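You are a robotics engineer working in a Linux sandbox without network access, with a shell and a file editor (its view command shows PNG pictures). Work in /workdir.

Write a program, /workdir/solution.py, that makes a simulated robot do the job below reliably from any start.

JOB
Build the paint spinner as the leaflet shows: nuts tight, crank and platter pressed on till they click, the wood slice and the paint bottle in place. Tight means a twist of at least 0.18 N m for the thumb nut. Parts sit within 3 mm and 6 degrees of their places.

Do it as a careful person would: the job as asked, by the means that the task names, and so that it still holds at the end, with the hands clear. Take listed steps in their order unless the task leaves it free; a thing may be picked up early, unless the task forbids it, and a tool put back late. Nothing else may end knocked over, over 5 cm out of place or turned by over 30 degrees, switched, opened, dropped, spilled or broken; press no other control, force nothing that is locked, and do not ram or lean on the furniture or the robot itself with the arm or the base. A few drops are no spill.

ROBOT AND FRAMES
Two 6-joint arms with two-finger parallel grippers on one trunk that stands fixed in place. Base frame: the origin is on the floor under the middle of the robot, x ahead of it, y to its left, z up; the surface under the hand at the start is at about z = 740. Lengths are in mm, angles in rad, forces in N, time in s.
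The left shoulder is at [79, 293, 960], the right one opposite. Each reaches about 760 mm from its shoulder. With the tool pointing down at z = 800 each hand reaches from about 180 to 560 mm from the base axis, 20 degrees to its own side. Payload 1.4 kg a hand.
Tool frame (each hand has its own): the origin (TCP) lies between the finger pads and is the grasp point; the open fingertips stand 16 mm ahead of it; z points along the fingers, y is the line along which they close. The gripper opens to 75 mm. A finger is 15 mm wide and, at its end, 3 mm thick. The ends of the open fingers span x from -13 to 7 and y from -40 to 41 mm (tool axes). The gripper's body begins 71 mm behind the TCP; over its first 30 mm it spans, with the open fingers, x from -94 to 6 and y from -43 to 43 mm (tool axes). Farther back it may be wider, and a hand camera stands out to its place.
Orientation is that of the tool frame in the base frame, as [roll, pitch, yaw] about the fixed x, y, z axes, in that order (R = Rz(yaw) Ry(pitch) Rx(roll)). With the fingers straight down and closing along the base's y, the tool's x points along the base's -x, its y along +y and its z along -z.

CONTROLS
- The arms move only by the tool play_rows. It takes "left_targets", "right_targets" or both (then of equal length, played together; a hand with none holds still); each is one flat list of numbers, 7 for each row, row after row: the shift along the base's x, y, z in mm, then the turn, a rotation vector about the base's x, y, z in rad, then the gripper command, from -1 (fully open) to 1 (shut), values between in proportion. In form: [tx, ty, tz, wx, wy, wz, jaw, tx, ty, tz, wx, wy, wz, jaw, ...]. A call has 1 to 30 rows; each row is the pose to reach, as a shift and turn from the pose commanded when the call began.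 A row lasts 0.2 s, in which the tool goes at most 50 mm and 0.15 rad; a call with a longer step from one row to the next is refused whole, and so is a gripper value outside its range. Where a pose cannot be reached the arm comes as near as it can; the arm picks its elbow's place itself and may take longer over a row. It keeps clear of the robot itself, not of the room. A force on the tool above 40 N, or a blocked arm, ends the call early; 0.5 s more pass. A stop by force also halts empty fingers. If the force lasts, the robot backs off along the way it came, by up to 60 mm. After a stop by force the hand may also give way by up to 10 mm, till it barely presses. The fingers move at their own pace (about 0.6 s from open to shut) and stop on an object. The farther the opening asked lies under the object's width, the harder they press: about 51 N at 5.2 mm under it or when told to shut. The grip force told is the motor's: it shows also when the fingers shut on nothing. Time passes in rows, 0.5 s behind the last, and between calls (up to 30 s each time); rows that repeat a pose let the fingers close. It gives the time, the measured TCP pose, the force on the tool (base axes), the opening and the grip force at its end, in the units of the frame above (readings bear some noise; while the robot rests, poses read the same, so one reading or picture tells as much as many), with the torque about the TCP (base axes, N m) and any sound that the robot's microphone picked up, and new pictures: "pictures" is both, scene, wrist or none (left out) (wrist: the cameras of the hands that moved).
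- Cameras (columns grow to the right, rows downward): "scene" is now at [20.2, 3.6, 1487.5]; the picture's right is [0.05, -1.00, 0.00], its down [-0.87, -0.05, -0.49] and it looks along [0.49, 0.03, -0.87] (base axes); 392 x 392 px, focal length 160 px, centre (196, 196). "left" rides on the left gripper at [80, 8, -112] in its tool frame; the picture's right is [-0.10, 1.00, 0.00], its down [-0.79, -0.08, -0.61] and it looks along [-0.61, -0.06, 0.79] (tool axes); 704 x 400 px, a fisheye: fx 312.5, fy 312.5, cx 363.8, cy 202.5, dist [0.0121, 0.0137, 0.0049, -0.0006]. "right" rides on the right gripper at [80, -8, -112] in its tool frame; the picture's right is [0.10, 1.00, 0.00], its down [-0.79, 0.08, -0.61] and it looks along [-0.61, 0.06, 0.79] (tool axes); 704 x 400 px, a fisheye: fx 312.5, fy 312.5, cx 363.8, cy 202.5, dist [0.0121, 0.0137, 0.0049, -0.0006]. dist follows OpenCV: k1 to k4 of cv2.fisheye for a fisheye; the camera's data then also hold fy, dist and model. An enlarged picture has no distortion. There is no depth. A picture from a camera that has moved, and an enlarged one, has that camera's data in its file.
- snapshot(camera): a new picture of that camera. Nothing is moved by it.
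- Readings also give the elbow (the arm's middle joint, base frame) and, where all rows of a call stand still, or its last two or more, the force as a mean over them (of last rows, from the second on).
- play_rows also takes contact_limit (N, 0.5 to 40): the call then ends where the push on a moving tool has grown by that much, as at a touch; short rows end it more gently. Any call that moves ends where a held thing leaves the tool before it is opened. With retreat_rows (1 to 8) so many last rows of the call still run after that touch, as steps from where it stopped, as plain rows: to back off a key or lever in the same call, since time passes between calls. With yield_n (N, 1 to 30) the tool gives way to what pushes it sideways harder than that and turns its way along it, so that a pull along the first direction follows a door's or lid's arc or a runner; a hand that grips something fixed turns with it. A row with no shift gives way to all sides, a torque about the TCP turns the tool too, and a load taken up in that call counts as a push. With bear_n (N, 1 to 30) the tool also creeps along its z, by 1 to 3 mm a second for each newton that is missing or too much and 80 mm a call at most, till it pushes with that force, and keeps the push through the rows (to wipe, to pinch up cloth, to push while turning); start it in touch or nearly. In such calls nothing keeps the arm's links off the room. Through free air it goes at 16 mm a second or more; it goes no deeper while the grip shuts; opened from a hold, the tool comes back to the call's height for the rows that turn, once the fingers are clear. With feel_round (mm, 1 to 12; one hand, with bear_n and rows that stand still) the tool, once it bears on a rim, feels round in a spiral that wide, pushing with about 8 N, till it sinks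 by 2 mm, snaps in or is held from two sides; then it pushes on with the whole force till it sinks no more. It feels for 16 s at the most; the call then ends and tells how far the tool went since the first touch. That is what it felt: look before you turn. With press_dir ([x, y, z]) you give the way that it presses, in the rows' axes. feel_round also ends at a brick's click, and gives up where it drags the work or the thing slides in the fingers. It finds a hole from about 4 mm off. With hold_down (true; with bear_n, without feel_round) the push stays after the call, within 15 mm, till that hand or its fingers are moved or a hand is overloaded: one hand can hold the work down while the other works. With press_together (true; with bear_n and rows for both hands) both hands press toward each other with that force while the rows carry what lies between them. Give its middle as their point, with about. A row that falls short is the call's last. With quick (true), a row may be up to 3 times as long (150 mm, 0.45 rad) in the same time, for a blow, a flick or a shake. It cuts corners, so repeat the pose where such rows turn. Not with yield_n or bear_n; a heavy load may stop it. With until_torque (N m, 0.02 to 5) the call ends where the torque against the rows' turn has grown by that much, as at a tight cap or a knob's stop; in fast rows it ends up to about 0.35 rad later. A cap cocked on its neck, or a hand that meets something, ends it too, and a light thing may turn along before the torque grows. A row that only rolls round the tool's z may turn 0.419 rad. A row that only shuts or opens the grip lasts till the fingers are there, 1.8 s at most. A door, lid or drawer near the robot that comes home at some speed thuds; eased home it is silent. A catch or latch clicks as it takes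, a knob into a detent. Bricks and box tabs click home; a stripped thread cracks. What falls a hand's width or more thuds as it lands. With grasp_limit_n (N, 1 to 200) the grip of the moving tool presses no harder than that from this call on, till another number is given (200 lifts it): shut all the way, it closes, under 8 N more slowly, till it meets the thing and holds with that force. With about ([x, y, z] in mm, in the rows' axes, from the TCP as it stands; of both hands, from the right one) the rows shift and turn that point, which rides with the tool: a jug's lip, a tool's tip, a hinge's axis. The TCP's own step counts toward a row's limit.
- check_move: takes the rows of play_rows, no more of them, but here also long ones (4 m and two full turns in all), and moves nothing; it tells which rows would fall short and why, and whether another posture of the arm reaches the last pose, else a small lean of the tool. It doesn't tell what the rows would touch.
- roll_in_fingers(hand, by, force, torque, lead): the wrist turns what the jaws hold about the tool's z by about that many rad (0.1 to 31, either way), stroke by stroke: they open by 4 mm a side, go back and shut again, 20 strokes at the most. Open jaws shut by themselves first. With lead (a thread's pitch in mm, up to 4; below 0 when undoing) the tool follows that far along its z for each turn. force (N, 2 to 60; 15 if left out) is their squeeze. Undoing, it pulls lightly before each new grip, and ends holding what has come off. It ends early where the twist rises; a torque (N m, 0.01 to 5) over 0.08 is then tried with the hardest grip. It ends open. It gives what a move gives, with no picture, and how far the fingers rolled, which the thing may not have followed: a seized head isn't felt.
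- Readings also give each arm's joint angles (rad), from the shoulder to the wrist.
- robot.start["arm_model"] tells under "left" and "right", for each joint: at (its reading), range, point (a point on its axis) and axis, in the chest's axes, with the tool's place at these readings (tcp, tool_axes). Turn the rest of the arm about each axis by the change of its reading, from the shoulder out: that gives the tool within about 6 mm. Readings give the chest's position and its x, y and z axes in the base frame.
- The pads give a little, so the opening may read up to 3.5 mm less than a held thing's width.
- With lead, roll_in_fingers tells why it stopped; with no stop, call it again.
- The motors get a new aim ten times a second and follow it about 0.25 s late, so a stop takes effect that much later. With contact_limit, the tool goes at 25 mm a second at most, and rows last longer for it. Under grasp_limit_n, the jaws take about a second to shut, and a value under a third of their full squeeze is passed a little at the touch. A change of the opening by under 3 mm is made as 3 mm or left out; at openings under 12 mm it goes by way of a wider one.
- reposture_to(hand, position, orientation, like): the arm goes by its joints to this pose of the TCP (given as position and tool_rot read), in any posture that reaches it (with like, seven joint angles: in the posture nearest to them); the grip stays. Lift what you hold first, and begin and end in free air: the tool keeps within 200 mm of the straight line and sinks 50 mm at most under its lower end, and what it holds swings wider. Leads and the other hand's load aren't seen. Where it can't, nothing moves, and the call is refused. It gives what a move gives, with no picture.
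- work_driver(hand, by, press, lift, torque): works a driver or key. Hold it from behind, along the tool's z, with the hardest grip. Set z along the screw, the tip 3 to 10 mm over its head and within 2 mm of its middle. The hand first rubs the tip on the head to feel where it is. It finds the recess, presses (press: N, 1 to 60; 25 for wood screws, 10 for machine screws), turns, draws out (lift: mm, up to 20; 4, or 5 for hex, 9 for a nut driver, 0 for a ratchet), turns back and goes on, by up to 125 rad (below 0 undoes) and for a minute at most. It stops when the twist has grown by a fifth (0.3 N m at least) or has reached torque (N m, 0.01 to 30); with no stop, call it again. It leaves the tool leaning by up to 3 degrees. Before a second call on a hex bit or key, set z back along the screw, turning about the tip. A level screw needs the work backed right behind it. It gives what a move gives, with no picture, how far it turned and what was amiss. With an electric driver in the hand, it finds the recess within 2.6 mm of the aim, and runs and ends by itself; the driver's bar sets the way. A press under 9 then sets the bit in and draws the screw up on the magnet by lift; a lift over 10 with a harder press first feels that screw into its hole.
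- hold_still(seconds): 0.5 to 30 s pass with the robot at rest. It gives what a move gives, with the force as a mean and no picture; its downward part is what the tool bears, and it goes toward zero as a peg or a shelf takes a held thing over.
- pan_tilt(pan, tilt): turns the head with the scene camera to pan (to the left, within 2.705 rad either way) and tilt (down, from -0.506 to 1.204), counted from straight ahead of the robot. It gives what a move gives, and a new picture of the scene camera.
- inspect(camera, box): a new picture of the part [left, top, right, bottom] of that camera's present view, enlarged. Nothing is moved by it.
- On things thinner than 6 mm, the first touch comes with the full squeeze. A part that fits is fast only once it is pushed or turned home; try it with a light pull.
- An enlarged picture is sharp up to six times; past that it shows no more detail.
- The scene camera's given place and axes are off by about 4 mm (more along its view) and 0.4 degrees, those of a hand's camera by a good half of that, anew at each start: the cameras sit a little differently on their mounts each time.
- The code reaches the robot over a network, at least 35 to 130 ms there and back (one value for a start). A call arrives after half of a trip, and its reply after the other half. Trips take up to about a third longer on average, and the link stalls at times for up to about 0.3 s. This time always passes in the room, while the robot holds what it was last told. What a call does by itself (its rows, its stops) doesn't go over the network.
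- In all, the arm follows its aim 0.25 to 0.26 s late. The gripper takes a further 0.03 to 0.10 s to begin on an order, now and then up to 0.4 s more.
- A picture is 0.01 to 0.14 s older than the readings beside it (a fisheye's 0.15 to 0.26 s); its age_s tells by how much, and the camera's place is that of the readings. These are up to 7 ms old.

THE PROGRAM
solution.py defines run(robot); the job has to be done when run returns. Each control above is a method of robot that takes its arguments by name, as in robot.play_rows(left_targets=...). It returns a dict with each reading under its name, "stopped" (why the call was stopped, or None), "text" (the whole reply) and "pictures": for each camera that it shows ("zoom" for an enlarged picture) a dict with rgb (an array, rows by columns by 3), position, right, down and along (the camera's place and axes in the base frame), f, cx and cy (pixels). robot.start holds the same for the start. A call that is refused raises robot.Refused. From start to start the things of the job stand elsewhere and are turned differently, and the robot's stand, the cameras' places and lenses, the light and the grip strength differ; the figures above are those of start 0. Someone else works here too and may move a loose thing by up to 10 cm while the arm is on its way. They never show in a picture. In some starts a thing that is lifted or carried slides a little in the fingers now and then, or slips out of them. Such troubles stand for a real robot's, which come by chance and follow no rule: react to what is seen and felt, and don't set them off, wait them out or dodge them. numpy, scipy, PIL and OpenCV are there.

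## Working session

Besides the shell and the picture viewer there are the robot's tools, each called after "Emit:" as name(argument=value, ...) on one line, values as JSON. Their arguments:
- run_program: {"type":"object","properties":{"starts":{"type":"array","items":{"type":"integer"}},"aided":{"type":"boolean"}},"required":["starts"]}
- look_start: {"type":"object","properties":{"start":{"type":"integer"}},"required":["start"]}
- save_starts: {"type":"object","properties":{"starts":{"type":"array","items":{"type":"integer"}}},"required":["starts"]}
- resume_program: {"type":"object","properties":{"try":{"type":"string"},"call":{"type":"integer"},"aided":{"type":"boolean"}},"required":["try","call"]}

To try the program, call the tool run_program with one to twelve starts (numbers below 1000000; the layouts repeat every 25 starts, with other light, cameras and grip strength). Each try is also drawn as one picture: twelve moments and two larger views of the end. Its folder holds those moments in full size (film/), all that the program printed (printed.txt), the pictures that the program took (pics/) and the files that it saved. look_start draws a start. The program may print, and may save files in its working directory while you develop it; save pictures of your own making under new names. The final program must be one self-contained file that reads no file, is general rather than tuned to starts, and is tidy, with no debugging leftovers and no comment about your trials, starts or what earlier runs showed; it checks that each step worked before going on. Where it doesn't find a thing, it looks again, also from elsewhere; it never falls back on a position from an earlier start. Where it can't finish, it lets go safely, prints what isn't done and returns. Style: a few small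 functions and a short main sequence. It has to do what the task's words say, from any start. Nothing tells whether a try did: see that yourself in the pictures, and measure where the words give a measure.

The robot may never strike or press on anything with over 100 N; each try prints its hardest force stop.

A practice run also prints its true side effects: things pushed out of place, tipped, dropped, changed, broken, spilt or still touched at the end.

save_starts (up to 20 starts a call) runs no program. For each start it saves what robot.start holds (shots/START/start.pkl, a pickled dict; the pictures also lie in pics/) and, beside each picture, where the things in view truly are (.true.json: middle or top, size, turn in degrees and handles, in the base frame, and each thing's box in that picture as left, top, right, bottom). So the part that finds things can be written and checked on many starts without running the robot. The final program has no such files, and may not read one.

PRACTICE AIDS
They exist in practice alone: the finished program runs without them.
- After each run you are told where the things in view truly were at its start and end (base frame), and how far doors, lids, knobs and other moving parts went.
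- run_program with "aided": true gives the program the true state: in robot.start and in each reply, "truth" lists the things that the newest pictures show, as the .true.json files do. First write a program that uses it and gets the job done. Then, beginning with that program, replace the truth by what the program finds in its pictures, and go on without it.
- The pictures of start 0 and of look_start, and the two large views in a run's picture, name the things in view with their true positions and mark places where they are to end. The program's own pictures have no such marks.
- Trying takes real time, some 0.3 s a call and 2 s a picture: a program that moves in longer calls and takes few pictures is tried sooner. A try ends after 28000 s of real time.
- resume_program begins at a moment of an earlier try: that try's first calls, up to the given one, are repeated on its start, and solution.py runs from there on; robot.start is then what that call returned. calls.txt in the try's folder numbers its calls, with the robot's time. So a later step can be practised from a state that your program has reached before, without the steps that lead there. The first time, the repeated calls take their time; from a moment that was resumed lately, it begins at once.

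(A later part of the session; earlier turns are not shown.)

```bash
cd /workdir; cat dev/src/b_view.py; cat dev/devlog.py dev/pics.py dev/shots.py dev/jl.py
```

```text
# ---------------------------------------------------------------- pictures

class View:
    """A picture with its lens and the camera's pose in the world."""

    def __init__(self, picture):
        self.rgb = np.ascontiguousarray(picture["rgb"])
        self.focal, self.centre = picture["f"], np.array([picture["cx"], picture["cy"]]) - 0.5
        self.dist = picture.get("dist")
        u, _, v = np.linalg.svd(np.array([picture["right"], picture["down"], picture["along"]], float).T)
        self.frame = pose(picture["position"], u @ v)
        self.free = np.full(self.rgb.shape[:2], 255, np.uint8)
        self.smoothed = {}

    def tones(self, scale):
        """The picture smoothed for its scale in pixels a millimetre, with contrast alike in light and shade."""
        sigma = max(0.6, round(0.15 * scale, 1))
        if sigma not in self.smoothed:
            self.smoothed[sigma] = np.log(blur(self.rgb.astype(np.float32), sigma) + 25)
        return self.smoothed[sigma]

    def without(self, things, margin):
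        """The same view with these things masked out."""
        view = copy.copy(self)
        view.free = self.free.copy()
        for thing in things:
            for layer in thing.shape.layers:
                view.hide(apply(thing.frame, layer.hull), margin)
        return view

    def nudged(self, step):
        view = copy.copy(self)
        view.frame = nudged(self.frame, step, self.frame[:3, 3])
        return view

    def pixels(self, local):
        """Pixels of points given in the camera's axes; points behind it land far outside."""
        if self.dist is None:
            return self.centre + self.focal * local[..., :2] / np.maximum(local[..., 2:], 1e-3)
        radius = np.linalg.norm(local[..., :2], axis=-1, keepdims=True) + 1e-9
        angle = np.arctan2(radius, local[..., 2:])
        bent = angle * np.polyval([*self.dist[::-1], 1], angle ** 2)
        return self.centre + self.focal * local[..., :2] * np.where(angle < 1.12, bent, 9) / radius

    def project(self, points):
        return self.pixels(apply(inv(self.frame), points))

    def sample(self, image, pixels):
        return cv2.remap(image, np.clip(pixels, -9, 9999).astype(np.float32), None, cv2.INTER_LINEAR)

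    def sees(self, pixels):
        return self.sample(self.free, np.atleast_3d(pixels.T).T).reshape(pixels.shape[:-1]) == 255

    def hide(self, points, margin=2):
        """Mark the convex outline of these world points as not to be used."""
        local = apply(inv(self.frame), points)
        pixels = self.pixels(local[local[:, 2] > 5])
        pixels = pixels[np.abs(pixels).max(axis=1) < 2500]
        if len(pixels) > 2:
            hull = cv2.convexHull(np.round(pixels).astype(np.int32))
            cv2.fillConvexPoly(self.free, hull, 0)
            cv2.polylines(self.free, [hull], True, 0, 2 * margin)


def blur(image, sigma, valid=None):
    if valid is None:
        return cv2.GaussianBlur(image, (0, 0), sigma)
    weight = valid.astype(np.float32)
    return blur(image * weight[..., None], sigma) / (blur(weight, sigma)[..., None] + 1e-4)


def grain(rgb, valid):
    """Fine brightness and colour pattern of a surface, free of shading and exposure."""
    logs = np.log(rgb.astype(np.float32) + 10)
    logs = np.dstack([logs[..., 1], 2 * (logs[..., 0] - logs[..., 2])])
    return np.tanh((blur(logs, 0.9, valid) - blur(logs, 6, valid)) * 10) * valid[..., None]


def robust_step(jacobian, residual, scale, prior, offset):
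    """Gauss-Newton step with Cauchy weights; prior holds the standard deviation of each unknown."""
    step = np.zeros(len(prior))
    for width in (4, 2, 1, 1, 1):
        miss = (residual - jacobian @ step).reshape(len(residual), -1)
        weight = 1 / (1 + (miss ** 2).sum(axis=1) / (width * scale) ** 2)
        rows = (jacobian.T * np.sqrt(weight) / scale).T.reshape(-1, len(prior))
        wanted = (residual.T * np.sqrt(weight) / scale).T.ravel()
        normal = rows.T @ rows + np.diag(1 / prior ** 2)
        step = np.linalg.solve(normal, rows.T @ wanted - offset / prior ** 2)
    return step, weight, np.linalg.inv(normal)


def nudged(frame, step, pivot):
    """The frame after a small shift and a turn about the pivot."""
    return pose(pivot + step[:3], rot(step[3:])) @ pose(-pivot) @ frame


def motion_jacobian(points, pivot):
    """How points move with the six numbers that nudged() takes."""
    turn = np.cross(np.eye(3), (points - pivot)[:, None, :]).transpose(0, 2, 1)
    return np.concatenate([np.broadcast_to(np.eye(3), turn.shape), turn], axis=2)


def table_jacobian(places, eye):
    """How the table points that a camera sees move when it is nudged."""
    rays = places - eye
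    level = np.broadcast_to(np.eye(2), (len(rays), 2, 2))
    return np.concatenate([level, -(rays[:, :2] / rays[:, 2:])[..., None]], axis=2) @ motion_jacobian(places, eye)


class TableMap:
    """The table top seen from straight above, one pixel a millimetre. Its wood grain tells where a hand camera is."""

    ORIGIN, SHAPE, HALF = np.array([100, -760]), (800, 1520), 14

    def __init__(self, views):
        rows, columns = np.indices(self.SHAPE, np.float32)
        self.grid = np.dstack([rows + self.ORIGIN[0], columns + self.ORIGIN[1], 0 * rows + TABLE_Z]).astype(np.float32)
        self.eye = views[0].frame[:3, 3]
        self.rgb, self.seen = np.zeros(self.grid.shape, np.float32), np.zeros(self.SHAPE, bool)
        for view in views:
            self.paste(view)
        cy, cx = self.eye[:2] - self.ORIGIN + 0.5
        self.view = View({"rgb": self.rgb, "f": self.eye[2] - TABLE_Z, "cx": cx, "cy": cy, "position": self.eye,
                          "right": (0, 1, 0), "down": (1, 0, 0), "along": (0, 0, -1)})
        self.view.free = self.seen * np.uint8(255)
        self.grain = self.usable = None

    def paste(self, view):
        pixels = view.project(self.grid)
        rgb, inside = view.sample(view.rgb, pixels).astype(np.float32), view.sees(pixels)
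        shared = inside & self.seen
        if shared.sum() > 200:
            rgb *= np.median((self.rgb[shared] + 1) / (rgb[shared] + 1), axis=0)
        new = inside & ~self.seen
        self.rgb[new], self.seen[new] = rgb[new], True

    def cell(self, points):
        return np.clip(np.round(np.asarray(points)[..., :2] - self.ORIGIN).astype(int), 0, np.array(self.SHAPE) - 1)

    def learn_grain(self, bare):
        self.usable, self.grain = bare, grain(self.rgb, bare)

    def matches(self, view, reach):
        """Patches of the picture found again on the map: their places, shifts and how sharply these are fixed."""
        eye, half = view.frame[:3, 3], self.HALF
        span = min(420.0, 3.5 * (eye[2] - TABLE_Z))
        edge = half + reach
        low = np.maximum(self.cell(eye - span), edge)
        high = np.minimum(self.cell(eye + span), np.array(self.SHAPE) - edge - 1)
        area = np.s_[low[0]:high[0], low[1]:high[1]]
        grid = self.grid[area]
        pixels = view.project(grid)
        valid = view.sees(pixels) & (np.linalg.norm(grid[..., :2] - eye[:2], axis=2) < span)
        flat = grain(view.sample(blur(view.rgb, max(0.3, 0.4 * view.focal / (1.5 * (eye[2] - TABLE_Z)))), pixels), valid)
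        whole = cv2.blur((valid & self.usable[area]).astype(np.float32), (2 * half + 1,) * 2, borderType=cv2.BORDER_CONSTANT)
        stride = max(8, int(np.sqrt((whole > 0.9).sum() / (150 if reach > 6 else 350))))
        found = []
        for i, j in np.argwhere(whole[half:-half:stride, half:-half:stride] > 0.9) * stride + half:
            row, column = low + (i, j)
            score = cv2.matchTemplate(self.grain[row - edge:row + edge + 1, column - edge:column + edge + 1],
                                      flat[i - half:i + half + 1, j - half:j + half + 1], cv2.TM_CCORR_NORMED)
            a, b = np.unravel_index(score.argmax(), score.shape)
            if score[a, b] < 0.6 or min(a, b) == 0 or max(a, b) == 2 * reach:
                continue
            s = score[a - 1:a + 2, b - 1:b + 2].astype(float)
            cross = (s[0, 2] + s[2, 0] - s[0, 0] - s[2, 2]) / 4
            curve = np.array([[2 * s[1, 1] - s[0, 1] - s[2, 1], cross], [cross, 2 * s[1, 1] - s[1, 0] - s[1, 2]]])
            if np.linalg.eigvalsh(curve)[0] > 0.002:
                fine = np.linalg.solve(curve, [(s[2, 1] - s[0, 1]) / 2, (s[1, 2] - s[1, 0]) / 2]).clip(-1, 1)
                sharp = np.linalg.cholesky(curve / (1.02 - s[1, 1]) / 2).T
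                found.append((grid[i, j], np.array([a, b]) - reach + fine, sharp))
        return [np.array(column, float) for column in zip(*found)]

    def locate(self, view, reach):
        """Correct the view's pose; returns the covariance of the fix about the camera, or None."""
        start, offset = view.frame, np.zeros(6)
        prior = np.array([3, 3, 3, 0.02, 0.02, 0.02]) * reach / 6
        for window in [w for w in (30, 12, 5) if w <= reach] + [2]:
            found = self.matches(view, window)
            if not found or len(found[0]) < 12:
                break
            places, shifts, sharp = found
            if window > 5:
                _, agree = cv2.findHomography(places[:, :2], places[:, :2] + shifts, cv2.RANSAC, 2.0)
                if agree is None or agree.sum() < 12:
                    break
                places, shifts, sharp = (column[agree.ravel() > 0] for column in found)
            eye = view.frame[:3, 3]
            step, weight, spread = robust_step(sharp @ table_jacobian(places, eye), (sharp @ shifts[..., None])[..., 0],
                                               0.1 * window + 0.1, prior, offset)
            view.frame, offset = nudged(view.frame, step, eye), offset + step
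            if window == 2 and (weight > 0.5).sum() >= 12:
                self.quality = (weight > 0.5).sum(), len(weight)  # dbg
                return spread
        view.frame = start
        return None

    def tilt_error(self, views):
        """The turn of the scene camera that makes the map agree with these located hand pictures."""
        rows, misses = [], []
        for k, view in enumerate(views):
            places, shifts, sharp = self.matches(view, 3)
            row = np.zeros((len(places), 2, 2 + 6 * len(views)))
            row[..., :2] = -table_jacobian(places, self.eye)[..., 3:5]
            row[..., 2 + 6 * k:8 + 6 * k] = table_jacobian(places, view.frame[:3, 3])
            rows.append(sharp @ row)
            misses.append((sharp @ shifts[..., None])[..., 0])
        prior = np.r_[0.01, 0.01, [10, 10, 10, 0.03, 0.03, 0.03] * len(views)]
        return robust_step(np.vstack(rows), np.vstack(misses), 0.3, prior, 0 * prior)[0][:2]


# ==== development only
import pickle as _pickle, time as _time, traceback as _tb, os as _os
np.set_printoptions(precision=1, suppress=True, linewidth=170)
NOTES, SHOTS = [], []


def note(*a):
    line = " ".join("%.2f" % x if isinstance(x, float) else str(x) for x in a).replace("np.int64", "")
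    open("notes.txt", "a").write("%4d %s\n" % (len(LOGGED.log) - 1, line))


def shot(views, shape, frame, others, share):
    out = []
    for v in views:
        p, _ = shape.edges(frame, v, others, 1.0)
        out.append((v.call, v.frame, np.float32(v.project(apply(frame, p)))))
    SHOTS.append((out, frame, share))


def checkpoint(bench, steps):
    bench.call("hold_still", seconds=0.5)
    arms = [{k: v for k, v in vars(a).items() if k not in ("bench", "first_view", "misses", "pinch", "held")} for a in bench.arms]
    import copy as _c
    NOTES.append(_c.deepcopy(dict(arms=arms, parked=[a in bench.parked for a in bench.arms], scene_error=bench.scene_error, yaws=[s.yaw for s in steps], rises=[s.rise for s in steps],
                                  done=len(bench.mounted), key=_key(bench.state), call=len(LOGGED.log) - 1 + OFFSET[0])))
    note("CHECKPOINT", len(bench.mounted), "resume call", len(LOGGED.log) - 1 + OFFSET[0])


def final_pictures(bench):
    try: bench.survey()
    except Failure as e: note("FINAL SURVEY", e)


def _key(state):
    return np.r_[state["left_position"], state["right_position"], state["left_tool_rot"], state["right_tool_rot"], state["time_s"] / 20]


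RESUME, OFFSET = False, [0]


def resumed(robot):
    import glob
    found = [c for f in glob.glob("/workdir/runs/*/ckpt.pkl") for c in _pickle.load(open(f, "rb"))]
    c = min(found, key=lambda c: np.abs(c["key"] - _key(robot.start)).sum())
    OFFSET[0] = c["call"]
    note("RESUMED", c["done"], np.abs(c["key"] - _key(robot.start)).sum())
    bench, steps = Bench.__new__(Bench), leaflet_steps()
    bench.robot, bench.state, bench.arms = robot, robot.start, []
    for d in c["arms"]:
        a = Arm.__new__(Arm); vars(a).update(d); a.bench = bench; a.misses = Counter(); a.pinch = a.held = None; bench.arms.append(a)
    bench.base, bench.things, bench.mounted, bench.scene_error = Thing(BASE, np.eye(4), BASE.shape), [], [], c["scene_error"]
    bench.parked = {a for a, p in zip(bench.arms, c["parked"]) if p}
    bench.clicked, bench.steps = False, steps
    for s, y in zip(steps, c["yaws"]): s.yaw = y
    for s, y in zip(steps[:c["done"]], c.get("rises", [0] * 20)): s.rise = y
    for a in bench.arms: a.sag = a.sag * (np.abs(a.sag).max() < 0.009)
    for s in steps[:c["done"]]: bench.count_in(None, s); s.tried = True
    bench.things = [Thing(BASE, upright(450, 0, TABLE_Z), Shape(Layer(0, 100, circle(400))))]
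    bench.survey()
    return bench


class _Logged:
    def __init__(self, robot):
        self._robot, self.start, self.Refused = robot, robot.start, robot.Refused
        self.log = [("start", {}, self._strip(robot.start), 0)]

    def _strip(self, r):
        r = dict(r)
        r["pictures"] = {k: {a: b for a, b in p.items() if a != "rgb"} for k, p in r.get("pictures", {}).items()}
        return r

    def __getattr__(self, name):
        def call(**k):
            try:
                r = getattr(self._robot, name)(**k)
            except self.Refused as e:
                self.log.append((name, k, {"refused": str(e)}, _time.time()))
                raise
            self.log.append((name, k, self._strip(r), _time.time()))
            odd = [l for l in r["text"].split("\n") if ("out of reach" in l or not l.startswith(("time_s", "left", "right", "chest", "head", "taken", "truth", "stops so far"))) and name not in ("inspect", "snapshot", "pan_tilt")]
            if odd: note("  TEXT", " | ".join(odd)[:400])
            return r
        return call


_run = run


def run(robot):
    global LOGGED, RESUME
    RESUME = robot.start["time_s"] > 5
    LOGGED = _Logged(robot)
    t = _time.time()
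    try:
        _run(LOGGED)
    except Exception:
        print(_tb.format_exc()[-700:]); note(_tb.format_exc())
    finally:
        _pickle.dump((LOGGED.log, NOTES), open("log.pkl", "wb"))
        _pickle.dump(NOTES, open("ckpt.pkl", "wb"))
        _pickle.dump(SHOTS, open("shots.pkl", "wb"))
        import resource; print("real time %.0f, cpu %.0f, rss %d" % (_time.time() - t, _time.process_time(), resource.getrusage(0).ru_maxrss >> 10))
exec(open('dev/lib.py').read())
F=Fake(sys.argv[1]); calls=[int(c) for c in sys.argv[2].split(',')]; cols=int(sys.argv[3]) if len(sys.argv)>3 else 2
mont([F.pic(c)['rgb'] for c in calls],'/tmp/o.png',cols,min(704,1400//cols),calls)
exec(open('dev/lib.py').read())
# shots.py run first_call last_call [w|z] : overlays of fits
run=sys.argv[1]; F=Fake(run); S=pickle.load(open(run+'/shots.pkl','rb')); ims={}
calls=[(int(a.split('-')[0]),int(a.split('-')[-1])) for a in sys.argv[2].split(',')]; mode=sys.argv[3] if len(sys.argv)>3 else 'z'
for out,frame,share in S:
    for k,(call,fr,px) in enumerate(out):
        if any(a<=call<=b for a,b in calls) and 'wz'[k] in mode:
            if call not in ims: ims[call]=[F.pic(call)['rgb'].copy(),[]]
            im,l=ims[call]; col=[(255,0,255),(0,255,255),(255,255,0),(0,255,0)][len(l)%4]; l.append('%.2f'%share)
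            if 'n' not in mode:
                for u in px[::(1 if k else 2)]: cv2.circle(im,tuple(np.int32(u*8)),(10 if k else 5),col,-1,cv2.LINE_AA,3)
n=len(ims); cols=min(n,int(sys.argv[4]) if len(sys.argv)>4 else 4)
mont([v[0] for v in ims.values()],'/tmp/o.png',cols,min(704,1400//cols),[f'{c} {" ".join(v[1])}' for c,v in ims.items()])
exec(open('dev/lib.py').read())
run,side,a,b=sys.argv[1],sys.argv[2],int(sys.argv[3]),int(sys.argv[4])
L=pickle.load(open(run+'/log.pkl','rb'))[0]
for i in range(a,min(b+1,len(L))):
    e=L[i]; r=e[2]
    if e[0]=='play_rows' and side+'_targets' in e[1]:
        t=np.reshape(e[1][side+'_targets'],(-1,7))
        print(i,len(t),t[-1,:3].round(0),'pos',r[side+'_position'],'j',np.round(r[side+'_joint angles'],2),'F',r[side+'_contact_force'],'w',r[side+'_width'])
```

```bash
cd /workdir; for s in 167 168; do echo == $s; n=$(grep -n "fell short" runs/023_start$s/notes.txt | head -1 | cut -d: -f1); sed -n "$((n-22)),$((n+12))p" runs/023_start$s/notes.txt | cut -c1-330; done; echo == 166;  n=$(grep -n "fell short" runs/023_start166/notes.txt | head -1 | cut -d: -f1); sed -n "$((n-10)),$((n+3))p" runs/023_start166/notes.txt | cut -c1-330
```

```text
== 167
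 631   grasp [-0.3  0.   0.5] [ 0.  -0.2  0.4] 0.77 23.70
 631   see base [-0.1  0.3 -0.1] 0.01 ev0.62 0.72
 631  hover [-0.  -4.9 15.5] [-0.1  1.2 -0.5]
 632   settle [4.1 0.3 4.7] [ 0.9 -0.6  0.1] [ 0.3 -0.2 -6.4 -1.6 -1.2 -1.1]
 633   settle [1.5 1.5 4.5] [ 0.6 -0.2  0. ] [-1.1 -2.1 -5.7 -4.1  0.5  0.1]
 634   settle [0.3 0.4 2. ] [0.3 0.1 0. ] [-1.5 -3.2 -6.6 -4.1  1.7 -0.1]
 636   fix 636 ((273), 281) [ 12.  -10.7  -3.5] [2.2 0.9 0.4]
 637   grasp [ 0.  0. -0.] [ 0.1 -0.   0.4] 0.77 23.70
 637   see base [ 0.1  0.  -0. ] 0.08 ev0.64 0.69
 637  hover [-0.5  1.7  4. ] [-0.1  0.4 -0.3]
 638   settle [-0.2 -0.5  0.8] [0.3 0.3 0.1] [-1.5 -3.2 -6.6 -4.1  1.7 -0.1]
 640   fix 640 ((283), 288) [ 11.8 -10.4  -3.6] [2.2 1.  0.5]
 641   grasp [ 0.   0.  -0.1] [ 0. -0.  0.] 0.76 23.70
 641   see base [ 0.1 -0.  -0.1] -0.01 ev0.62 0.69
 641  hover [0.7 0.5 6.4] [-0.3  0.   0. ]
 642   sink [-1.  -0.  -0.7] [0.5, 0.8, 2.5]
 646   fix 646 ((325), 333) [ 12.3 -10.6  -3.3] [2.2 1.  0.4]
 647   see base [-0.1  0.1 -0. ] -0.00 ev0.66 0.74
 647  SEATED thumb nut [-0.2 -0.1  5.6] 0.26 -3.94 0.73
 648 CHECKPOINT 10 resume call 648
 650 WORK thumb nut left 0.00 1.23
 651   TEXT left hand out of reach, approached as far as the arm can: row 18 (row 18: joint 6 at its end (1 is at the shoulder); short by 35.0 mm and 0.052 rad)
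 651 SETBACK the left arm fell short
 651 RETRY 2
 665 survey 8 [449.4 -39. ] -90.36
 665 WORK thumb nut left 0.00 1.22
 666   TEXT left hand out of reach, approached as far as the arm can: row 18 (row 18: joint 6 at its end (1 is at the shoulder); short by 36.0 mm and 0.052 rad)
 666 SETBACK the left arm fell short
 666 RETRY 3
 680 survey 8 [449.5 -39. ] -90.35
 680 WORK thumb nut left 0.00 1.22
 681   TEXT left hand out of reach, approached as far as the arm can: row 18 (row 18: joint 6 at its end (1 is at the shoulder); short by 36.0 mm and 0.052 rad)
 681 SETBACK the left arm fell short
 681 RETRY 4
 695 survey 8 [449.5 -39. ] -90.34
== 168
 420  hover [ 0.1 -4.4 17.9] [-0.  -0.5 -0.1]
 421   settle [-3.6 -3.3 -3. ] [-0.4  1.1  0. ] [ 0.5 -1.3 -1.4 -6.9 -0.9 -0.9]
 422   settle [1.2 1.8 2.8] [ 0.3 -0.2  0.2] [-0.1 -0.8  0.2 -5.1  0.4 -0.2]
 423   settle [0.2 0.3 1. ] [ 0.1  0.  -0.3] [ 0.1 -0.7 -2.2 -4.   0.7  0.3]
 425   fix 425 ((279), 284) [-2.3  7.   0.4] [-0.5 -2.3 -0.6]
 426   grasp [ 0.3 -0.  -0.3] [ 0.1  0.2 -0.1] 0.87 23.90
 426   see base [ 0.  -0.1 -0.1] -0.01 ev0.65 0.72
 426  hover [-1.9 -0.7  6.1] [-0.2 -0.   0.6]
 427   settle [-0.8 -0.9  2. ] [-0.   0.1 -0.3] [ 0.1 -0.7 -2.2 -4.   0.7  0.3]
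 428   settle [1.6 1.1 2.5] [ 0.4 -0.4 -0.1] [-0.  -2.  -1.3 -3.1  0.9 -0.5]
 429   settle [0.6 0.5 2.5] [ 0.2 -0.2  0.1] [-0.2 -3.2 -1.2 -4.2  1.  -0.7]
 431   fix 431 ((353), 363) [-2.5  6.7  0. ] [-0.5 -2.2 -0.5]
 432   grasp [ 0. -0. -0.] [-0.  0. -0.] 0.87 23.90
 432   see base [ 0. -0. -0.] 0.02 ev0.64 0.71
 432  hover [ 0.  -1.4  4.4] [-0.2 -0.  -0.1]
 433   sink [-0.6  0.3 -0.6] [-1.0, -1.1, 3.0]
 437   fix 437 ((297), 308) [-2.1  6.9  0.3] [-0.4 -2.2 -0.6]
 438   see base [-0.1 -0.1  0. ] 0.05 ev0.64 0.73
 438  SEATED thumb nut [-0.3 -0.   5.6] 0.20 0.24 0.75
 439 CHECKPOINT 10 resume call 439
 441 WORK thumb nut left 0.00 1.23
 442   TEXT left hand out of reach, approached as far as the arm can: row 17 (row 17: joint 6 at its end (1 is at the shoulder); short by 9.0 mm and 0.017 rad)
 442 SETBACK the left arm fell short
 442 RETRY 2
 456 survey 8 [385.9 -79.1] -94.03
 456 WORK thumb nut left 0.00 1.23
 457   TEXT left hand out of reach, approached as far as the arm can: row 17 (row 17: joint 6 at its end (1 is at the shoulder); short by 24.0 mm and 0.035 rad)
 457 SETBACK the left arm fell short
 457 RETRY 3
 471 survey 8 [386.  -79.1] -94.01
 471 WORK thumb nut left 0.00 1.23
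 472   TEXT left hand out of reach, approached as far as the arm can: row 17 (row 17: joint 6 at its end (1 is at the shoulder); short by 30.0 mm and 0.035 rad)
 472 SETBACK the left arm fell short
 472 RETRY 4
 486 survey 8 [386.  -79.1] -94.01
== 166
 233   settle [ 1.1  0.9 -0.3] [ 0.2 -0.1 -0.1] [ 0.6 -2.2  0.3 -3.7 -1.5 -0.2]
 234  width 15.70 59.10 [-0.2, 1.0, 2.1]
 236   fix 236 ((314), 325) [9.7 4.  0.9] [ 1.2 -1.9 -2. ]
 237   see medium gear [-0.8  0.2 -0.1] 0.94 ev0.57 0.77
 237  picked [-0.5  0.  -0.4] [-0.1 -0.1 -0.7]
 240   fix 240 ((302), 308) [13.2  4.9 -2.3] [ 1.5 -1.5 -2. ]
 241   grasp [ 0.  -0.   0.2] [ 0.   0.4 -0.1] 0.74 15.70
 241   see base [ 0.3  0.3 -0.1] 0.01 ev0.59 0.75
 241  hover [ 3.3 -0.9 16.9] [  0.2   0.4 -12.5]
 242   TEXT left hand out of reach, approached as far as the arm can: row 4 (row 4: joint 6 at its end (1 is at the shoulder); short by 3.0 mm and 0.035 rad)
 242 SETBACK the left arm fell short
 242 RETRY 2
 246   fix 246 ((331), 344) [8.6 2.2 0.4] [ 1.1 -1.8 -2.2]
 247   grasp [-0.1 -0.   0.1] [ 0.1 -0.1 -0.1] 0.79 15.70
```

```bash
cd /workdir; s=155; n=$(grep -n "SETBACK" runs/023_start$s/notes.txt | head -1 | cut -d: -f1); sed -n "$((n-40)),$((n+50))p" runs/023_start$s/notes.txt | cut -c1-200
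```

```text
 105   see base [-0.   0.   0.1] 0.02 ev0.68 0.70
 105  hover [-0.7  1.2  6.9] [-0.   0.  -0.1]
 106   sink [-0.8 -0.1 15.8] [-1.0, 0.7, 0.3]
 107   sink [-0.7  0.5  1.1] [-2.2, 0.4, 1.6]
 111   fix 111 ((320), 335) [-16.3   9.6   2.3] [-2.9 -0.3  1.2]
 112   see base [ 0.  0. -0.] 0.01 ev0.70 0.71
 112  SEATED washer [ 0.2 -0.4 -0.2] 0.78 -0.38 0.60
 113 CHECKPOINT 1 resume call 113
 113 CARRY washer left 0.00 True [450.8 452.3] [385.2 114.1] 1.64
 116   fix 116 ((243), 247) [-16.3   7.9   3. ] [-2.8 -0.7  1. ]
 117   see washer [0.  0.1 0.3] -0.85 ev0.79 0.81
 118   settle [ 2.2 -1.   3.8] [ 0.  -0.5 -0. ] [ 0.3  1.3 -2.5  0.9 -0.5 -0.2]
 121   fix 121 ((315), 322) [-16.9   8.    3. ] [-2.9 -0.8  1.1]
 122   see washer [-0.2 -0.   0.2] 1.91 ev0.75 0.86
 123   settle [4.4 0.3 0.1] [ 0.3 -0.8  0.1] [ 0.3  1.3 -2.5  0.9 -0.5 -0.2]
 124   settle [-0.8 -0.7 -0.4] [ 0.1 -0.2  0. ] [-0.1  1.5 -3.5 -1.3 -0.5  0.6]
 125  width 19.80 58.40 [-2.0, -0.7, 1.4]
 127   fix 127 ((273), 281) [-16.8   8.    2.6] [-2.8 -0.8  1. ]
 128   see washer [ 0.3  0.7 -0. ] -0.25 ev0.63 0.88
 128  picked [ 2.4  0.1 -1.1] [-0.   0.3  0.3]
 131   fix 131 ((274), 283) [-16.1   9.    2. ] [-2.9 -0.2  1.2]
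 132   grasp [-0.2  0.1  0.3] [-0.4  0.3  0.1] 0.82 19.80
 132   see base [-0.1 -0.2  0. ] 0.04 ev0.71 0.72
 132  hover [ 0.   1.3 18.1] [0.9 0.4 0.2]
 133   settle [0.8 1.3 1.3] [-0.1 -0.2 -0.3] [-0.1  1.5 -3.5 -1.3 -0.5  0.6]
 134   settle [0.5 0.4 1.9] [ 0.  -0.1  0. ] [ 0.5  0.4 -2.9 -1.6 -0.6 -1. ]
 136   fix 136 ((284), 297) [-16.6   7.8   1.8] [-2.8 -0.1  1. ]
 137   grasp [-0.  0. -0.] [-0.  -0.2  0. ] 0.85 19.80
 137   see base [-0. -0. -0.] 0.01 ev0.72 0.70
 137  hover [-0.2 -1.2  5. ] [ 0.1  0.  -0.3]
 138   sink [ 0.4  0.6 17.7] [-0.4, -0.5, -0.4]
 139   sink [0.2 0.7 4.1] [0.3, 0.0, 0.3]
 140   sink [-0.1  0.5 -0.6] [0.1, 0.1, 5.6]
 144   fix 144 ((265), 280) [-16.5   7.8   1.8] [-2.8 -0.2  1. ]
 145   see base [-0.  0.  0.] -0.01 ev0.71 0.69
 145  SEATED washer [-0.4 -0.3  0. ] 0.66 0.81 0.64
 146 CHECKPOINT 2 resume call 146
 146 CARRY washer left 0.00 True [294.3 423.4] [361.9  78.7] 1.65
 149   fix 149 ((361), 364) [-17.8   8.6   3.3] [-3.1 -0.8  1. ]
 150   see washer [ 6.8 14.  -0. ] -0.37 ev0.00 0.23
 150 SETBACK the washer is not where it was
 150 RETRY 2
 164 survey 16 [384.5 121.9] -123.35
 164 CARRY washer left 22.00 True [199.3 437.3] [362.   78.6] 4.80
 167   fix 167 ((286), 291) [-17.9   8.8   2.6] [-3.4 -1.   0.9]
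 168   see washer [-0.1  0.1  0.3] 0.69 ev0.90 0.82
 169   settle [2.3 0.7 2.4] [ 0.3 -0.3  0.1] [ 0.5  0.4 -2.9 -1.6 -0.6 -1. ]
 172   fix 172 ((333), 340) [-17.3   8.3   2.5] [-3.4 -0.9  0.8]
 173   see washer [-0.1 -0.1  0.3] 1.32 ev0.87 0.85
 174   settle [ 2.3  1.  -1.8] [ 0.4 -0.2  0.2] [ 0.5  0.4 -2.9 -1.6 -0.6 -1. ]
 175   settle [ 2.   0.7 -1.7] [ 0.7 -0.7  0.4] [ 0.1  1.3 -3.8 -3.1 -0.7  0.4]
 176  width 20.70 57.80 [-1.4, -1.4, 1.5]
 178   fix 178 ((320), 326) [-17.1   7.9   2.6] [-3.3 -1.   0.8]
 179   see washer [ 0.5 -0.3  0.1] -0.03 ev0.73 0.87
 179  picked [-1.9  0.1 -0. ] [-0.2 -1.  -0.3]
 183   fix 183 ((291), 309) [-15.3   6.7   0.1] [-2.6  0.2  1.5]
 184   grasp [ 1.   0.1 -1.9] [ 0.4 -4.7 -0.1] 0.72 20.70
 184   see base [-0.1  0.1  0.3] -0.07 ev0.78 0.73
 184  hover [-3.3  0.9 21.6] [-0.2 -3.5  1. ]
 185   settle [ 0.8 -1.3  3.1] [ 0.1 -0.3  0. ] [ 0.1  1.3 -3.8 -3.1 -0.7  0.4]
 186   settle [-0.6  2.1  0.2] [0.3 0.1 0. ] [-0.3  1.2 -5.9 -0.7  0.3  1.1]
 187   settle [ 1.5 -1.8  2.7] [-0.  -0.2 -0.1] [-0.1  0.6 -4.5 -0.7  0.8  1. ]
 188   settle [-1.1  1.3 -1. ] [ 0.3  0.2 -0. ] [-0.2  0.5 -6.7  1.   1.4  0.8]
 190   fix 190 ((349), 367) [-15.4   6.3  -0.7] [-2.5  0.3  1.5]
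 191   grasp [ 0.1  0.1 -0.1] [ 0.3  0.2 -0. ] 0.63 20.70
 191   see base [-0.1 -0.1  0. ] 0.04 ev0.78 0.72
 191  hover [0.5 1.8 7.7] [0.1 0.2 0.1]
 192   settle [ 0.5 -0.1  1.6] [ 0.2 -0.   0.4] [-0.3  0.7 -5.8  1.1  1.5  0.7]
 194   fix 194 ((346), 358) [-15.2   6.   -0.6] [-2.5  0.3  1.5]
 195   grasp [-0.2 -0.1  0.3] [-0.1 -0.1 -0.4] 0.66 20.70
 195   see base [ 0. -0. -0.] -0.04 ev0.77 0.72
 195  hover [ 0.3 -0.4  5.1] [ 0.4 -0.2  0. ]
 196   sink [ 0.3 -0.4 18.4] [-0.7, 0.3, 1.7]
 197   sink [ 0.3 -0.3  4.8] [0.0, 0.8, 0.7]
 198   sink [1.2 0.  1.9] [-2.1, 1.9, 5.1]
 199   sink [1.3 0.  2. ] [-1.1, 0.2, 4.0]
 201   circled [ 2.  -0.3  2.4] [0.3, -3.2, 2.8]
 205   fix 205 ((328), 341) [-16.    6.5  -0.2] [-2.6  0.3  1.4]
 206   see base [ 0.1  0.2 -0. ] 0.01 ev0.74 0.70
 206  SEATED washer [-0.1  0.3  2.1] 1.91 -0.06 0.86
 207 CHECKPOINT 3 resume call 207
 207 CARRY large gear left 0.00 True [375.7 412.1] [421.8 169.5] 1.36
 211   fix 211 ((314), 319) [-17.    8.6   3.4] [-2.9 -0.8  1. ]
 212   see large gear [0.  0.1 0.1] 0.04 ev0.71 0.80
 213   settle [-0.6  0.6  1.4] [-0.2 -0.3  0. ] [-0.3  0.7 -5.8  1.1  1.5  0.7]
 216   fix 216 ((318), 323) [-17.6   9.5   3.3] [-3.  -0.9  1.1]
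 217   see large gear [-0.1  0.1  0.1] -0.01 ev0.70 0.80
 218   settle [0.2 0.5 1.3] [-0.1 -0.1 -0.2] [-0.3  0.7 -5.8  1.1  1.5  0.7]
 219  width 16.50 57.50 [-0.6, 0.3, 3.3]
 221   fix 221 ((325), 330) [-17.6   9.2   3.4] [-3.  -0.8  1.1]
 222   see large gear [-0.1 -0.1  0. ] -0.04 ev0.70 0.81
```

```bash
cd /workdir; s=155; grep -n "SEATED\|SETBACK\|CARRY" runs/023_start$s/notes.txt | cut -c1-200; n=$(grep -n "SETBACK the thumb" runs/023_start$s/notes.txt | head -1 | cut -d: -f1); sed -n "$((n-30)),$((n+30))p" runs/023_start$s/notes.txt | cut -c1-200
```

```text
4:  13 CARRY cover left 0.00 False [378.5  89.6] [380. 540.] 8.30
21:  41 CARRY base left 20.00 False [502.2  78.5] [392.2 118.5] 2.08
42:  83 CARRY washer left 0.00 True [496.6 288.3] [421.8 169.4] 1.61
66: 112  SEATED washer [ 0.2 -0.4 -0.2] 0.78 -0.38 0.60
68: 113 CARRY washer left 0.00 True [450.8 452.3] [385.2 114.1] 1.64
95: 145  SEATED washer [-0.4 -0.3  0. ] 0.66 0.81 0.64
97: 146 CARRY washer left 0.00 True [294.3 423.4] [361.9  78.7] 1.65
100: 150 SETBACK the washer is not where it was
103: 164 CARRY washer left 22.00 True [199.3 437.3] [362.   78.6] 4.80
139: 206  SEATED washer [-0.1  0.3  2.1] 1.91 -0.06 0.86
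141: 207 CARRY large gear left 0.00 True [375.7 412.1] [421.8 169.5] 1.36
165: 237  SEATED large gear [ 0.3 -0.1 -0.5] 0.14 0.02 0.67
167: 238 CARRY medium gear left 0.00 True [308.1 288.2] [385.1 114.4] 1.62
199: 274  SEATED medium gear [-0.2 -0.2  0.4] 0.45 -1.18 0.59
201: 275 CARRY small gear left 0.00 True [393.7 301.1] [361.7  79. ] 1.50
225: 304  SEATED small gear [ 0.1  0.4 -0.4] 0.12 -0.19 0.57
227: 305 CARRY sleeve left 20.00 True [600.7 345. ] [455.7 221.2] 4.88
253: 336  SEATED sleeve [-0.1  0.3 -0.7] 0.47 1.00 0.56
255: 337 CARRY sleeve left 22.00 True [205.8 314.3] [320.4  18.4] 4.46
283: 372  SEATED sleeve [ 0.3 -0.  -0.6] 0.21 0.48 0.86
285: 373 CARRY cover left 0.00 True [377.8 539.2] [389.  119.1] 2.03
362: 461  SEATED cover [-0.5  0.7 -0.2] 0.49 0.09 0.48
364: 462 CARRY thumb nut left 22.00 True [ 219.7 -111.6] [456.2 220.4] 4.76
390: 494  SEATED thumb nut [1.1 0.1 1.3] 5.01 6.00 0.83
391: 494 SETBACK the thumb nut does not sit well
394: 509 CARRY thumb nut left 0.00 True [490.6 239.1] [456.6 220.7] 1.61
397: 513 SETBACK the thumb nut is not where it was
400: 527 CARRY thumb nut left 10.00 True [490.4 239.1] [456.7 220.7] 2.60
403: 531 SETBACK the thumb nut is not where it was
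406: 545 CARRY thumb nut left 12.00 True [490.6 239.1] [456.7 220.7] 2.69
409: 549 SETBACK the thumb nut is not where it was
412: 563 CARRY thumb nut left 0.00 True [490.6 239.1] [456.7 220.7] 3.07
415: 567 SETBACK the thumb nut is not where it was
418: 581 CARRY thumb nut left 10.00 True [490.6 239.1] [456.7 220.8] 3.99
421: 585 SETBACK the thumb nut is not where it was
424: 599 CARRY thumb nut left 12.00 True [490.6 239.1] [456.7 220.8] 4.13
427: 603 SETBACK the thumb nut is not where it was
 461   see base [-0.1 -0.  -0.1] -0.04 ev0.68 0.72
 461  SEATED cover [-0.5  0.7 -0.2] 0.49 0.09 0.48
 462 CHECKPOINT 9 resume call 462
 462 CARRY thumb nut left 22.00 True [ 219.7 -111.6] [456.2 220.4] 4.76
 466   fix 466 ((269), 281) [-14.8   9.4  -1.3] [-3.2  0.3  1.4]
 467   see thumb nut [ 0.   0.2 -0.1] 4.12 ev0.88 0.62
 468   settle [-0.3 -0.6  1.2] [-0.   0.2  0.1] [ 1.  -1.9 -6.6  1.2  1.2 -0.5]
 471   fix 471 ((272), 283) [-15.1   9.6  -0.9] [-3.4  0.3  1.4]
 472   see thumb nut [ 0.  -0.2  0. ] -0.62 ev0.87 0.63
 473   settle [-2.   3.6 -2.8] [ 0.4  0.6 -0.2] [ 1.  -1.9 -6.6  1.2  1.2 -0.5]
 474   settle [-0.6  1.1  1.4] [ 0.3  0.1 -0.1] [ 1.4 -1.9 -3.5  0.8  0.4 -1.7]
 475  width 23.10 57.50 [0.2, -0.6, 0.5]
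 477   fix 477 ((304), 318) [-14.9   9.5  -1.1] [-3.4  0.2  1.5]
 478   see thumb nut [-0.2 -0.9  0.1] -8.64 ev0.83 0.70
 478  picked [ 1.3 -0.3 -2.2] [-3.4 -0.1  8. ]
 481   fix 481 ((297), 316) [-15.5   5.9   0.9] [-2.8 -0.1  1.2]
 482   grasp [ 0.2  0.1 -0.3] [-0.4  0.8  0.2] 0.72 23.10
 482   see base [0.5 0.8 0.3] -0.04 ev0.66 0.70
 482  hover [ 3.7 -5.3 20.4] [-0.5  0.2 -0.5]
 483   settle [2.1 0.2 5.1] [-0.2 -0.5  0.2] [ 1.4 -1.9 -3.5  0.8  0.4 -1.7]
 484   settle [-1.4 -0.4  1.1] [ 0.1 -0.1  0.1] [ 1.8 -3.4 -5.3  2.1  0.6 -1.5]
 485   settle [ 0.2 -0.5  0.4] [0.2 0.1 0.1] [ 1.4 -4.7 -3.6  1.9  0.8 -0.7]
 487   fix 487 ((308), 327) [-15.6   6.3   1.1] [-2.9 -0.1  1.2]
 488   grasp [-0.1 -0.   0.2] [ 0.1 -0.   0.2] 0.73 23.10
 488   see base [-0.  -0.1 -0.1] 0.04 ev0.66 0.72
 488  hover [-1.2 -0.6  6.8] [ 0.2 -0.3 -0.2]
 489   sink [-0.7 -0.3 -0.7] [-0.9, 0.5, 0.0]
 493   fix 493 ((317), 332) [-14.9   7.4   1. ] [-2.8 -0.1  1.3]
 494   see base [ 0.   0.2 -0. ] -0.11 ev0.70 0.75
 494  SEATED thumb nut [1.1 0.1 1.3] 5.01 6.00 0.83
 494 SETBACK the thumb nut does not sit well
 494 RETRY 2
 509 survey 9 [385.  121.9] -123.57
 509 CARRY thumb nut left 0.00 True [490.6 239.1] [456.6 220.7] 1.61
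 512   fix 512 ((323), 338) [-18.8   8.5   3.1] [-3.4 -0.3  1. ]
 513   see thumb nut [-15.4   5.4  -0. ] 0.52 ev0.08 0.28
 513 SETBACK the thumb nut is not where it was
 513 RETRY 3
 527 survey 9 [385.1 121.8] -123.54
 527 CARRY thumb nut left 10.00 True [490.4 239.1] [456.7 220.7] 2.60
 530   fix 530 ((306), 333) [-18.5   9.4   2.9] [-3.3 -0.5  1.1]
 531   see thumb nut [-9.3 14.5  0. ] -12.98 ev0.00 0.29
 531 SETBACK the thumb nut is not where it was
 531 RETRY 4
 545 survey 9 [385.1 121.8] -123.52
 545 CARRY thumb nut left 12.00 True [490.6 239.1] [456.7 220.7] 2.69
 548   fix 548 ((368), 381) [-19.    9.2   2.9] [-3.7 -0.3  1.2]
 549   see thumb nut [12.   3.7  0.1] 11.80 ev0.03 0.25
 549 SETBACK the thumb nut is not where it was
 549 RETRY 5
 563 survey 9 [385.1 121.8] -123.52
 563 CARRY thumb nut left 0.00 True [490.6 239.1] [456.7 220.7] 3.07
 566   fix 566 ((325), 346) [-18.5  10.    2.7] [-3.3 -0.4  1.1]
 567   see thumb nut [-11.1  -8.4   0. ] -10.92 ev0.14 0.34
 567 SETBACK the thumb nut is not where it was
 567 RETRY 6
 581 survey 9 [385.2 121.8] -123.52
 581 CARRY thumb nut left 10.00 True [490.6 239.1] [456.7 220.8] 3.99
 584   fix 584 ((309), 328) [-18.3   9.7   2.7] [-3.2 -0.5  1.1]
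 585   see thumb nut [-6.3 15.5  0. ] -17.44 ev0.03 0.36
 585 SETBACK the thumb nut is not where it was
```

```bash
cd /workdir; s=157; grep -n "SEATED\|SETBACK\|CARRY\|survey" runs/023_start$s/notes.txt | cut -c1-200; ls runs/023_start$s runs/023_start$s/film; cat runs/023_start$s/printed.txt | tail -20
```

```text
4:  13 CARRY base left 20.00 False [470.2   4.6] [430.2 -35.4] 1.81
24:  57 survey 17 [424.6 -30.8] -86.50
26:  58 CARRY washer left 0.00 True [469.3 343.3] [425.9  29.6] 2.02
29:  62 SETBACK the washer is not where it was
31:  76 survey 17 [424.6 -30.8] -86.51
32:  76 CARRY washer left 10.00 True [550.6 398.6] [425.9  29.6] 2.23
66: 114  SEATED washer [-0.3 -0.1 -0.2] 0.65 0.46 0.59
68: 115 CARRY washer left 20.00 True [540. 363.] [430.  -36.6] 3.81
100: 151  SEATED washer [-0.2 -0.2 -0.4] 0.50 0.06 0.59
102: 152 SETBACK no washer is to be seen
104: 167 survey 15 [424.5 -30.8] -86.42
105: 167 SETBACK no washer is to be seen
107: 178 survey 15 [424.5 -30.8] -86.42
108: 178 SETBACK no washer is to be seen
110: 189 survey 15 [424.5 -30.8] -86.42
111: 189 SETBACK no washer is to be seen
113: 200 survey 15 [424.5 -30.8] -86.41
114: 200 SETBACK no washer is to be seen
116: 211 survey 15 [424.5 -30.8] -86.41
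117: 211 SETBACK no washer is to be seen
119: 222 survey 15 [424.5 -30.8] -86.41
120: 222 SETBACK no washer is to be seen
121: 233 survey 15 [424.5 -30.8] -86.40
runs/023_start157:
calls.txt
ckpt.pkl
film
film.png
log.pkl
notes.txt
pics
printed.txt
shots.pkl
solution.py

runs/023_start157/film:
00_0s.png
01_41s.png
02_57s.png
03_73s.png
04_101s.png
05_115s.png
06_150s.png
07_178s.png
08_210s.png
09_247s.png
10_283s.png
11_309s.png
Setback: the washer is not where it was
Setback: no washer is to be seen
Setback: no washer is to be seen
Setback: no washer is to be seen
Setback: no washer is to be seen
Setback: no washer is to be seen
Setback: no washer is to be seen
Setback: no washer is to be seen
Not finished: no washer is to be seen. Not fitted: washer, large gear, medium gear, small gear, sleeve, sleeve, cover, thumb nut, thumb nut, crank, splash guard, platter, wood slice, paint bottle.
real time 764, cpu 166, rss 425
```

```bash
cd /workdir; s=163; grep -n "SEATED\|SETBACK\|CARRY\|survey\|TEXT" runs/023_start$s/notes.txt | cut -c1-200;  n=$(grep -n "SETBACK the crank" runs/023_start$s/notes.txt | head -1 | cut -d: -f1); sed -n "$((n-30)),$((n+16))p" runs/023_start$s/notes.txt | cut -c1-200
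```

```text
4:  13 CARRY base left 10.00 False [454.2  85.3] [424.2  85.3] 1.41
24:  55 survey 18 [418.   89.1] -103.33
26:  56 CARRY washer left 0.00 True [316.7 305.2] [436.8 146.5] 1.61
53:  88  SEATED washer [ 0.4 -0.4  0.3] 0.46 0.05 0.56
55:  89 CARRY washer left 0.00 True [300.  363.8] [421.3  81.3] 1.63
83: 122  SEATED washer [ 0.1 -0.5  0.2] 0.60 -0.22 0.59
85: 123 CARRY washer left 0.00 True [271.3 467.1] [411.6  40.4] 1.79
118: 161  SEATED washer [-0.7  0.3  0. ] 0.90 -0.27 0.75
120: 162 CARRY large gear left 0.00 True [523.1 312.9] [436.6 145.5] 1.36
144: 191  SEATED large gear [ 0.4  0.1 -0.6] 0.26 -0.25 0.65
146: 192 CARRY medium gear left 30.00 True [637.  404.3] [421.2  81.5] 6.57
172: 223  SEATED medium gear [-0.4  0.2  0.3] 0.14 -1.24 0.52
174: 224 CARRY small gear left 0.00 True [458.1 416.4] [411.7  40.2] 1.63
203: 258  SEATED small gear [ 0.6 -0.5 -0.8] 0.56 -0.33 0.68
205: 259 CARRY sleeve left 0.00 True [357.4 372.4] [451.4 205.9] 2.03
233: 292  SEATED sleeve [-0.  -0.3 -0.7] 0.34 0.15 0.70
235: 293 CARRY sleeve left 10.00 True [478.1 505.8] [393.9 -30.8] 2.14
286: 350  SEATED sleeve [ 0.3 -0.4 -0.6] 0.08 -0.29 0.66
288: 351 CARRY cover left 0.00 True [300.1 127.3] [422.9  87.7] 1.96
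316: 384  SEATED cover [-0.7 -0.1 -0.4] 0.12 0.12 0.51
318: 385 CARRY thumb nut left 0.00 True [ 352.3 -142.3] [450.9 205.9] 2.53
342: 415  SEATED thumb nut [-0.3  0.   6.2] 0.65 -0.02 0.73
347: 420  SEATED thumb nut [-0.   0.2  5.8] 0.63 -0.38 0.71
364: 443  SEATED thumb nut [-0.3  0.1  4.7] 0.77 -16.32 0.66
376: 462  SEATED thumb nut [-0.3  0.   3.7] 0.80 12.52 0.72
388: 482  SEATED thumb nut [-0.2  0.   2.7] 1.06 -14.34 0.71
401: 502  SEATED thumb nut [-0.3 -0.   1.5] 0.92 -15.22 0.72
413: 525  SEATED thumb nut [-0.2 -0.   0.4] 1.12 -14.85 0.69
416: 529   TEXT stopped in row 19 (left hand): the torque grew by the amount asked; the commanded pose is now the measured one
425: 540  SEATED thumb nut [-0.2  0.  -0.2] 0.99 -11.92 0.67
427: 542 CARRY thumb nut right 30.00 True [ 607.8 -132.7] [394.6 -29.6] 6.23
465: 585  SEATED thumb nut [0.6 0.5 6.4] 0.60 2.90 0.70
470: 590  SEATED thumb nut [0.2 0.6 5.9] 1.00 -2.95 0.78
483: 609  SEATED thumb nut [0.3 0.6 5.2] 0.98 -3.83 0.71
495: 627  SEATED thumb nut [0.3 0.5 4.4] 1.15 -13.59 0.72
508: 646  SEATED thumb nut [0.2 0.6 3.3] 1.18 -16.05 0.77
520: 667  SEATED thumb nut [0.2 0.5 2.5] 1.27 -13.04 0.74
534: 689  SEATED thumb nut [0.2 0.5 1.3] 1.26 13.17 0.72
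542: 701   TEXT stopped in row 5 (right hand): the torque grew by the amount asked; the commanded pose is now the measured one
551: 711  SEATED thumb nut [0.1 0.5 0.9] 1.10 4.50 0.74
553: 713 CARRY crank right 0.00 False [ 322.2 -305.8] [280. -60.] 8.16
565: 729   TEXT stopped in row 6 (right hand): the held thing left the tool; the commanded pose is now the measured one
566: 729 SETBACK stopped in row 6 (right hand): the held thing left the tool; the commanded pose is now the measured one
568: 743 survey 7 [418.1  90.3] -105.12
569: 743 CARRY crank right 0.00 False [ 288.5 -273.5] [280. -60.] 7.96
585: 769 CARRY crank left 0.00 True [279.2 -55.6] [438.6 147.1] 1.82
616: 808  SEATED crank [0.1 0.6 4.3] 1.92 -0.87 0.08
617: 808 SETBACK the crank does not sit well
619: 823 survey 6 [417.9  90. ] -105.20
623: 827  SEATED crank [0.1 0.3 1.2] 0.67 0.15 0.24
628: 832  SEATED crank [0.  0.1 1.5] 1.16 0.01 0.13
629: 832 SETBACK the crank is not to be seen on its seat
631: 846 survey 6 [418.1  90.1] -105.17
635: 850  SEATED crank [-0.1  0.   1.8] 1.86 -0.99 0.14
636: 850 SETBACK the crank is not to be seen on its seat
638: 864 survey 6 [418.1  90.2] -105.16
642: 868  SEATED crank [-0.2  0.1  2. ] 1.46 -0.91 0.14
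643: 868 SETBACK the crank is not to be seen on its seat
645: 882 survey 6 [418.1  90.2] -105.18
649: 886  SEATED crank [-0.3 -0.   1.9] 2.04 -1.27 0.16
650: 886 SETBACK the crank is not to be seen on its seat
652: 900 survey 6 [418.1  90.2] -105.17
656: 904  SEATED crank [-0.3 -0.1  2.5] 1.38 -1.25 0.12
657: 904 SETBACK the crank is not to be seen on its seat
659: 918 survey 6 [418.1  90.2] -105.17
663: 922  SEATED crank [ 0.1 -0.2  1.9] 1.57 -0.32 0.15
664: 922 SETBACK the crank is not to be seen on its seat
666: 936 survey 6 [418.1  90.2] -105.17
670: 940  SEATED crank [-0.  -0.2  2.3] 1.55 -1.21 0.14
671: 940 SETBACK the crank is not to be seen on its seat
672: 954 survey 6 [418.1  90.2] -105.17
 776   see crank [-0.1  0.9  0. ] 2.64 ev0.39 0.43
 777   settle [ 2.2 -2.   3. ] [-0.2 -0.4 -0.2] [-0.8 -0.5 -4.  -0.2 -2.5 -1.4]
 780   fix 780 ((274), 281) [10.6  4.3 -4.2] [ 2.6  1.  -2. ]
 781   see crank [-0.3 -1.2  0.3] 0.80 ev0.39 0.43
 782   settle [ 1.1 -0.6  0.3] [ 0.1 -0.2 -0.2] [-0.8 -0.5 -4.  -0.2 -2.5 -1.4]
 783  width 35.50 58.50 [-0.3, -0.4, 0.1]
 785   fix 785 ((251), 262) [10.6  4.2 -4.2] [ 2.6  1.  -2. ]
 786   see crank [-2.6  0.4  0.3] 3.06 ev0.36 0.44
 786  picked [-0.4 -1.1 -1.5] [-0.1  0.  -2.8]
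 789   fix 789 ((266), 308) [ 5.9  3.5 -2. ] [ 2.   0.7 -2.2]
 790   grasp [-0.6  0.5  0.5] [-1.1 -0.6  0.5] 0.44 35.30
 790   see base [-0.3 -0.8 -0.5] -0.04 ev0.62 0.68
 790  hover [ 2.2  1.7 26. ] [ 1.7 -1.3 -0.1]
 791   settle [-1.8  1.1 -0.1] [ 0.3 -0.1 -0.6] [-0.8 -0.5 -4.  -0.2 -2.5 -1.4]
 792   settle [-1.3  2.1 -0.1] [ 0.4 -0.  -0.1] [-1.2 -2.1 -1.  -1.4 -1.5 -2.9]
 793   settle [-0.   1.1  0.9] [ 0.2 -0.2 -0.1] [-1.1 -3.   1.  -1.8 -0.3 -3.3]
 795   fix 795 ((277), 315) [ 6.7  4.3 -2.5] [ 2.1  0.6 -2. ]
 796   grasp [-0.1  0.1  0.3] [-0.1  0.1  0.3] 0.46 35.30
 796   see base [-0.2  0.1 -0.2] -0.01 ev0.66 0.67
 796  hover [0.2 0.3 5.4] [ 0.1 -0.2 -0.1]
 797   settle [ 1.9 -0.4  1.1] [-0.1  0.1  0. ] [-1.1 -3.   1.  -1.8 -0.3 -3.3]
 798   settle [-0.2  2.  -1.3] [0.2 0.1 0.1] [-0.8 -1.8 -2.   0.2 -0.7 -3.6]
 799   settle [0.5 1.2 0.5] [ 0.1 -0.   0. ] [-0.1 -1.5 -1.4  0.1 -0.4 -4. ]
 800   settle [0.5 0.7 0.5] [-0.2 -0.1  0.1] [ 0.4 -1.5 -1.8  0.6 -0.  -4.3]
 801   slant [-0.3 -1.   0. ] [ 3.1  6.7 -0.4] [-0.1, 0.6, 3.0]
 802   drawn [ 2.9  4.  -0.1] [-2.0, 3.5, 3.3]
 803   stood [4.3 5.5 1.3] [-0.1, 0.2, 3.8]
 807   fix 807 ((302), 347) [ 5.8  2.8 -2.6] [ 2.1  0.6 -2.2]
 808   see base [ 0.   0.1 -0.1] -0.10 ev0.58 0.68
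 808  SEATED crank [0.1 0.6 4.3] 1.92 -0.87 0.08
 808 SETBACK the crank does not sit well
 808 RETRY 3
 823 survey 6 [417.9  90. ] -105.20
 823 WORK point to push on left 0.00 0.91
 826   fix 826 ((330), 339) [ 7.2  5.6 -1.6] [ 2.   0.6 -1.9]
 827   see base [ 0.2 -0.1 -0.6] -0.01 ev0.59 0.70
 827  SEATED crank [0.1 0.3 1.2] 0.67 0.15 0.24
 828 CHECKPOINT 12 resume call 828
 828 WORK point to push on left 0.00 1.83
 831   fix 831 ((324), 336) [ 6.1  3.7 -1.4] [ 2.1  0.6 -2.2]
 832   see base [ 0.1  0.1 -0.1] 0.02 ev0.56 0.67
 832  SEATED crank [0.  0.1 1.5] 1.16 0.01 0.13
 832 SETBACK the crank is not to be seen on its seat
 832 RETRY 2
 846 survey 6 [418.1  90.1] -105.17
 846 WORK point to push on left 0.00 1.82
 849   fix 849 ((316), 331) [ 7.4  5.5 -1.5] [ 2.1  0.7 -1.9]
```

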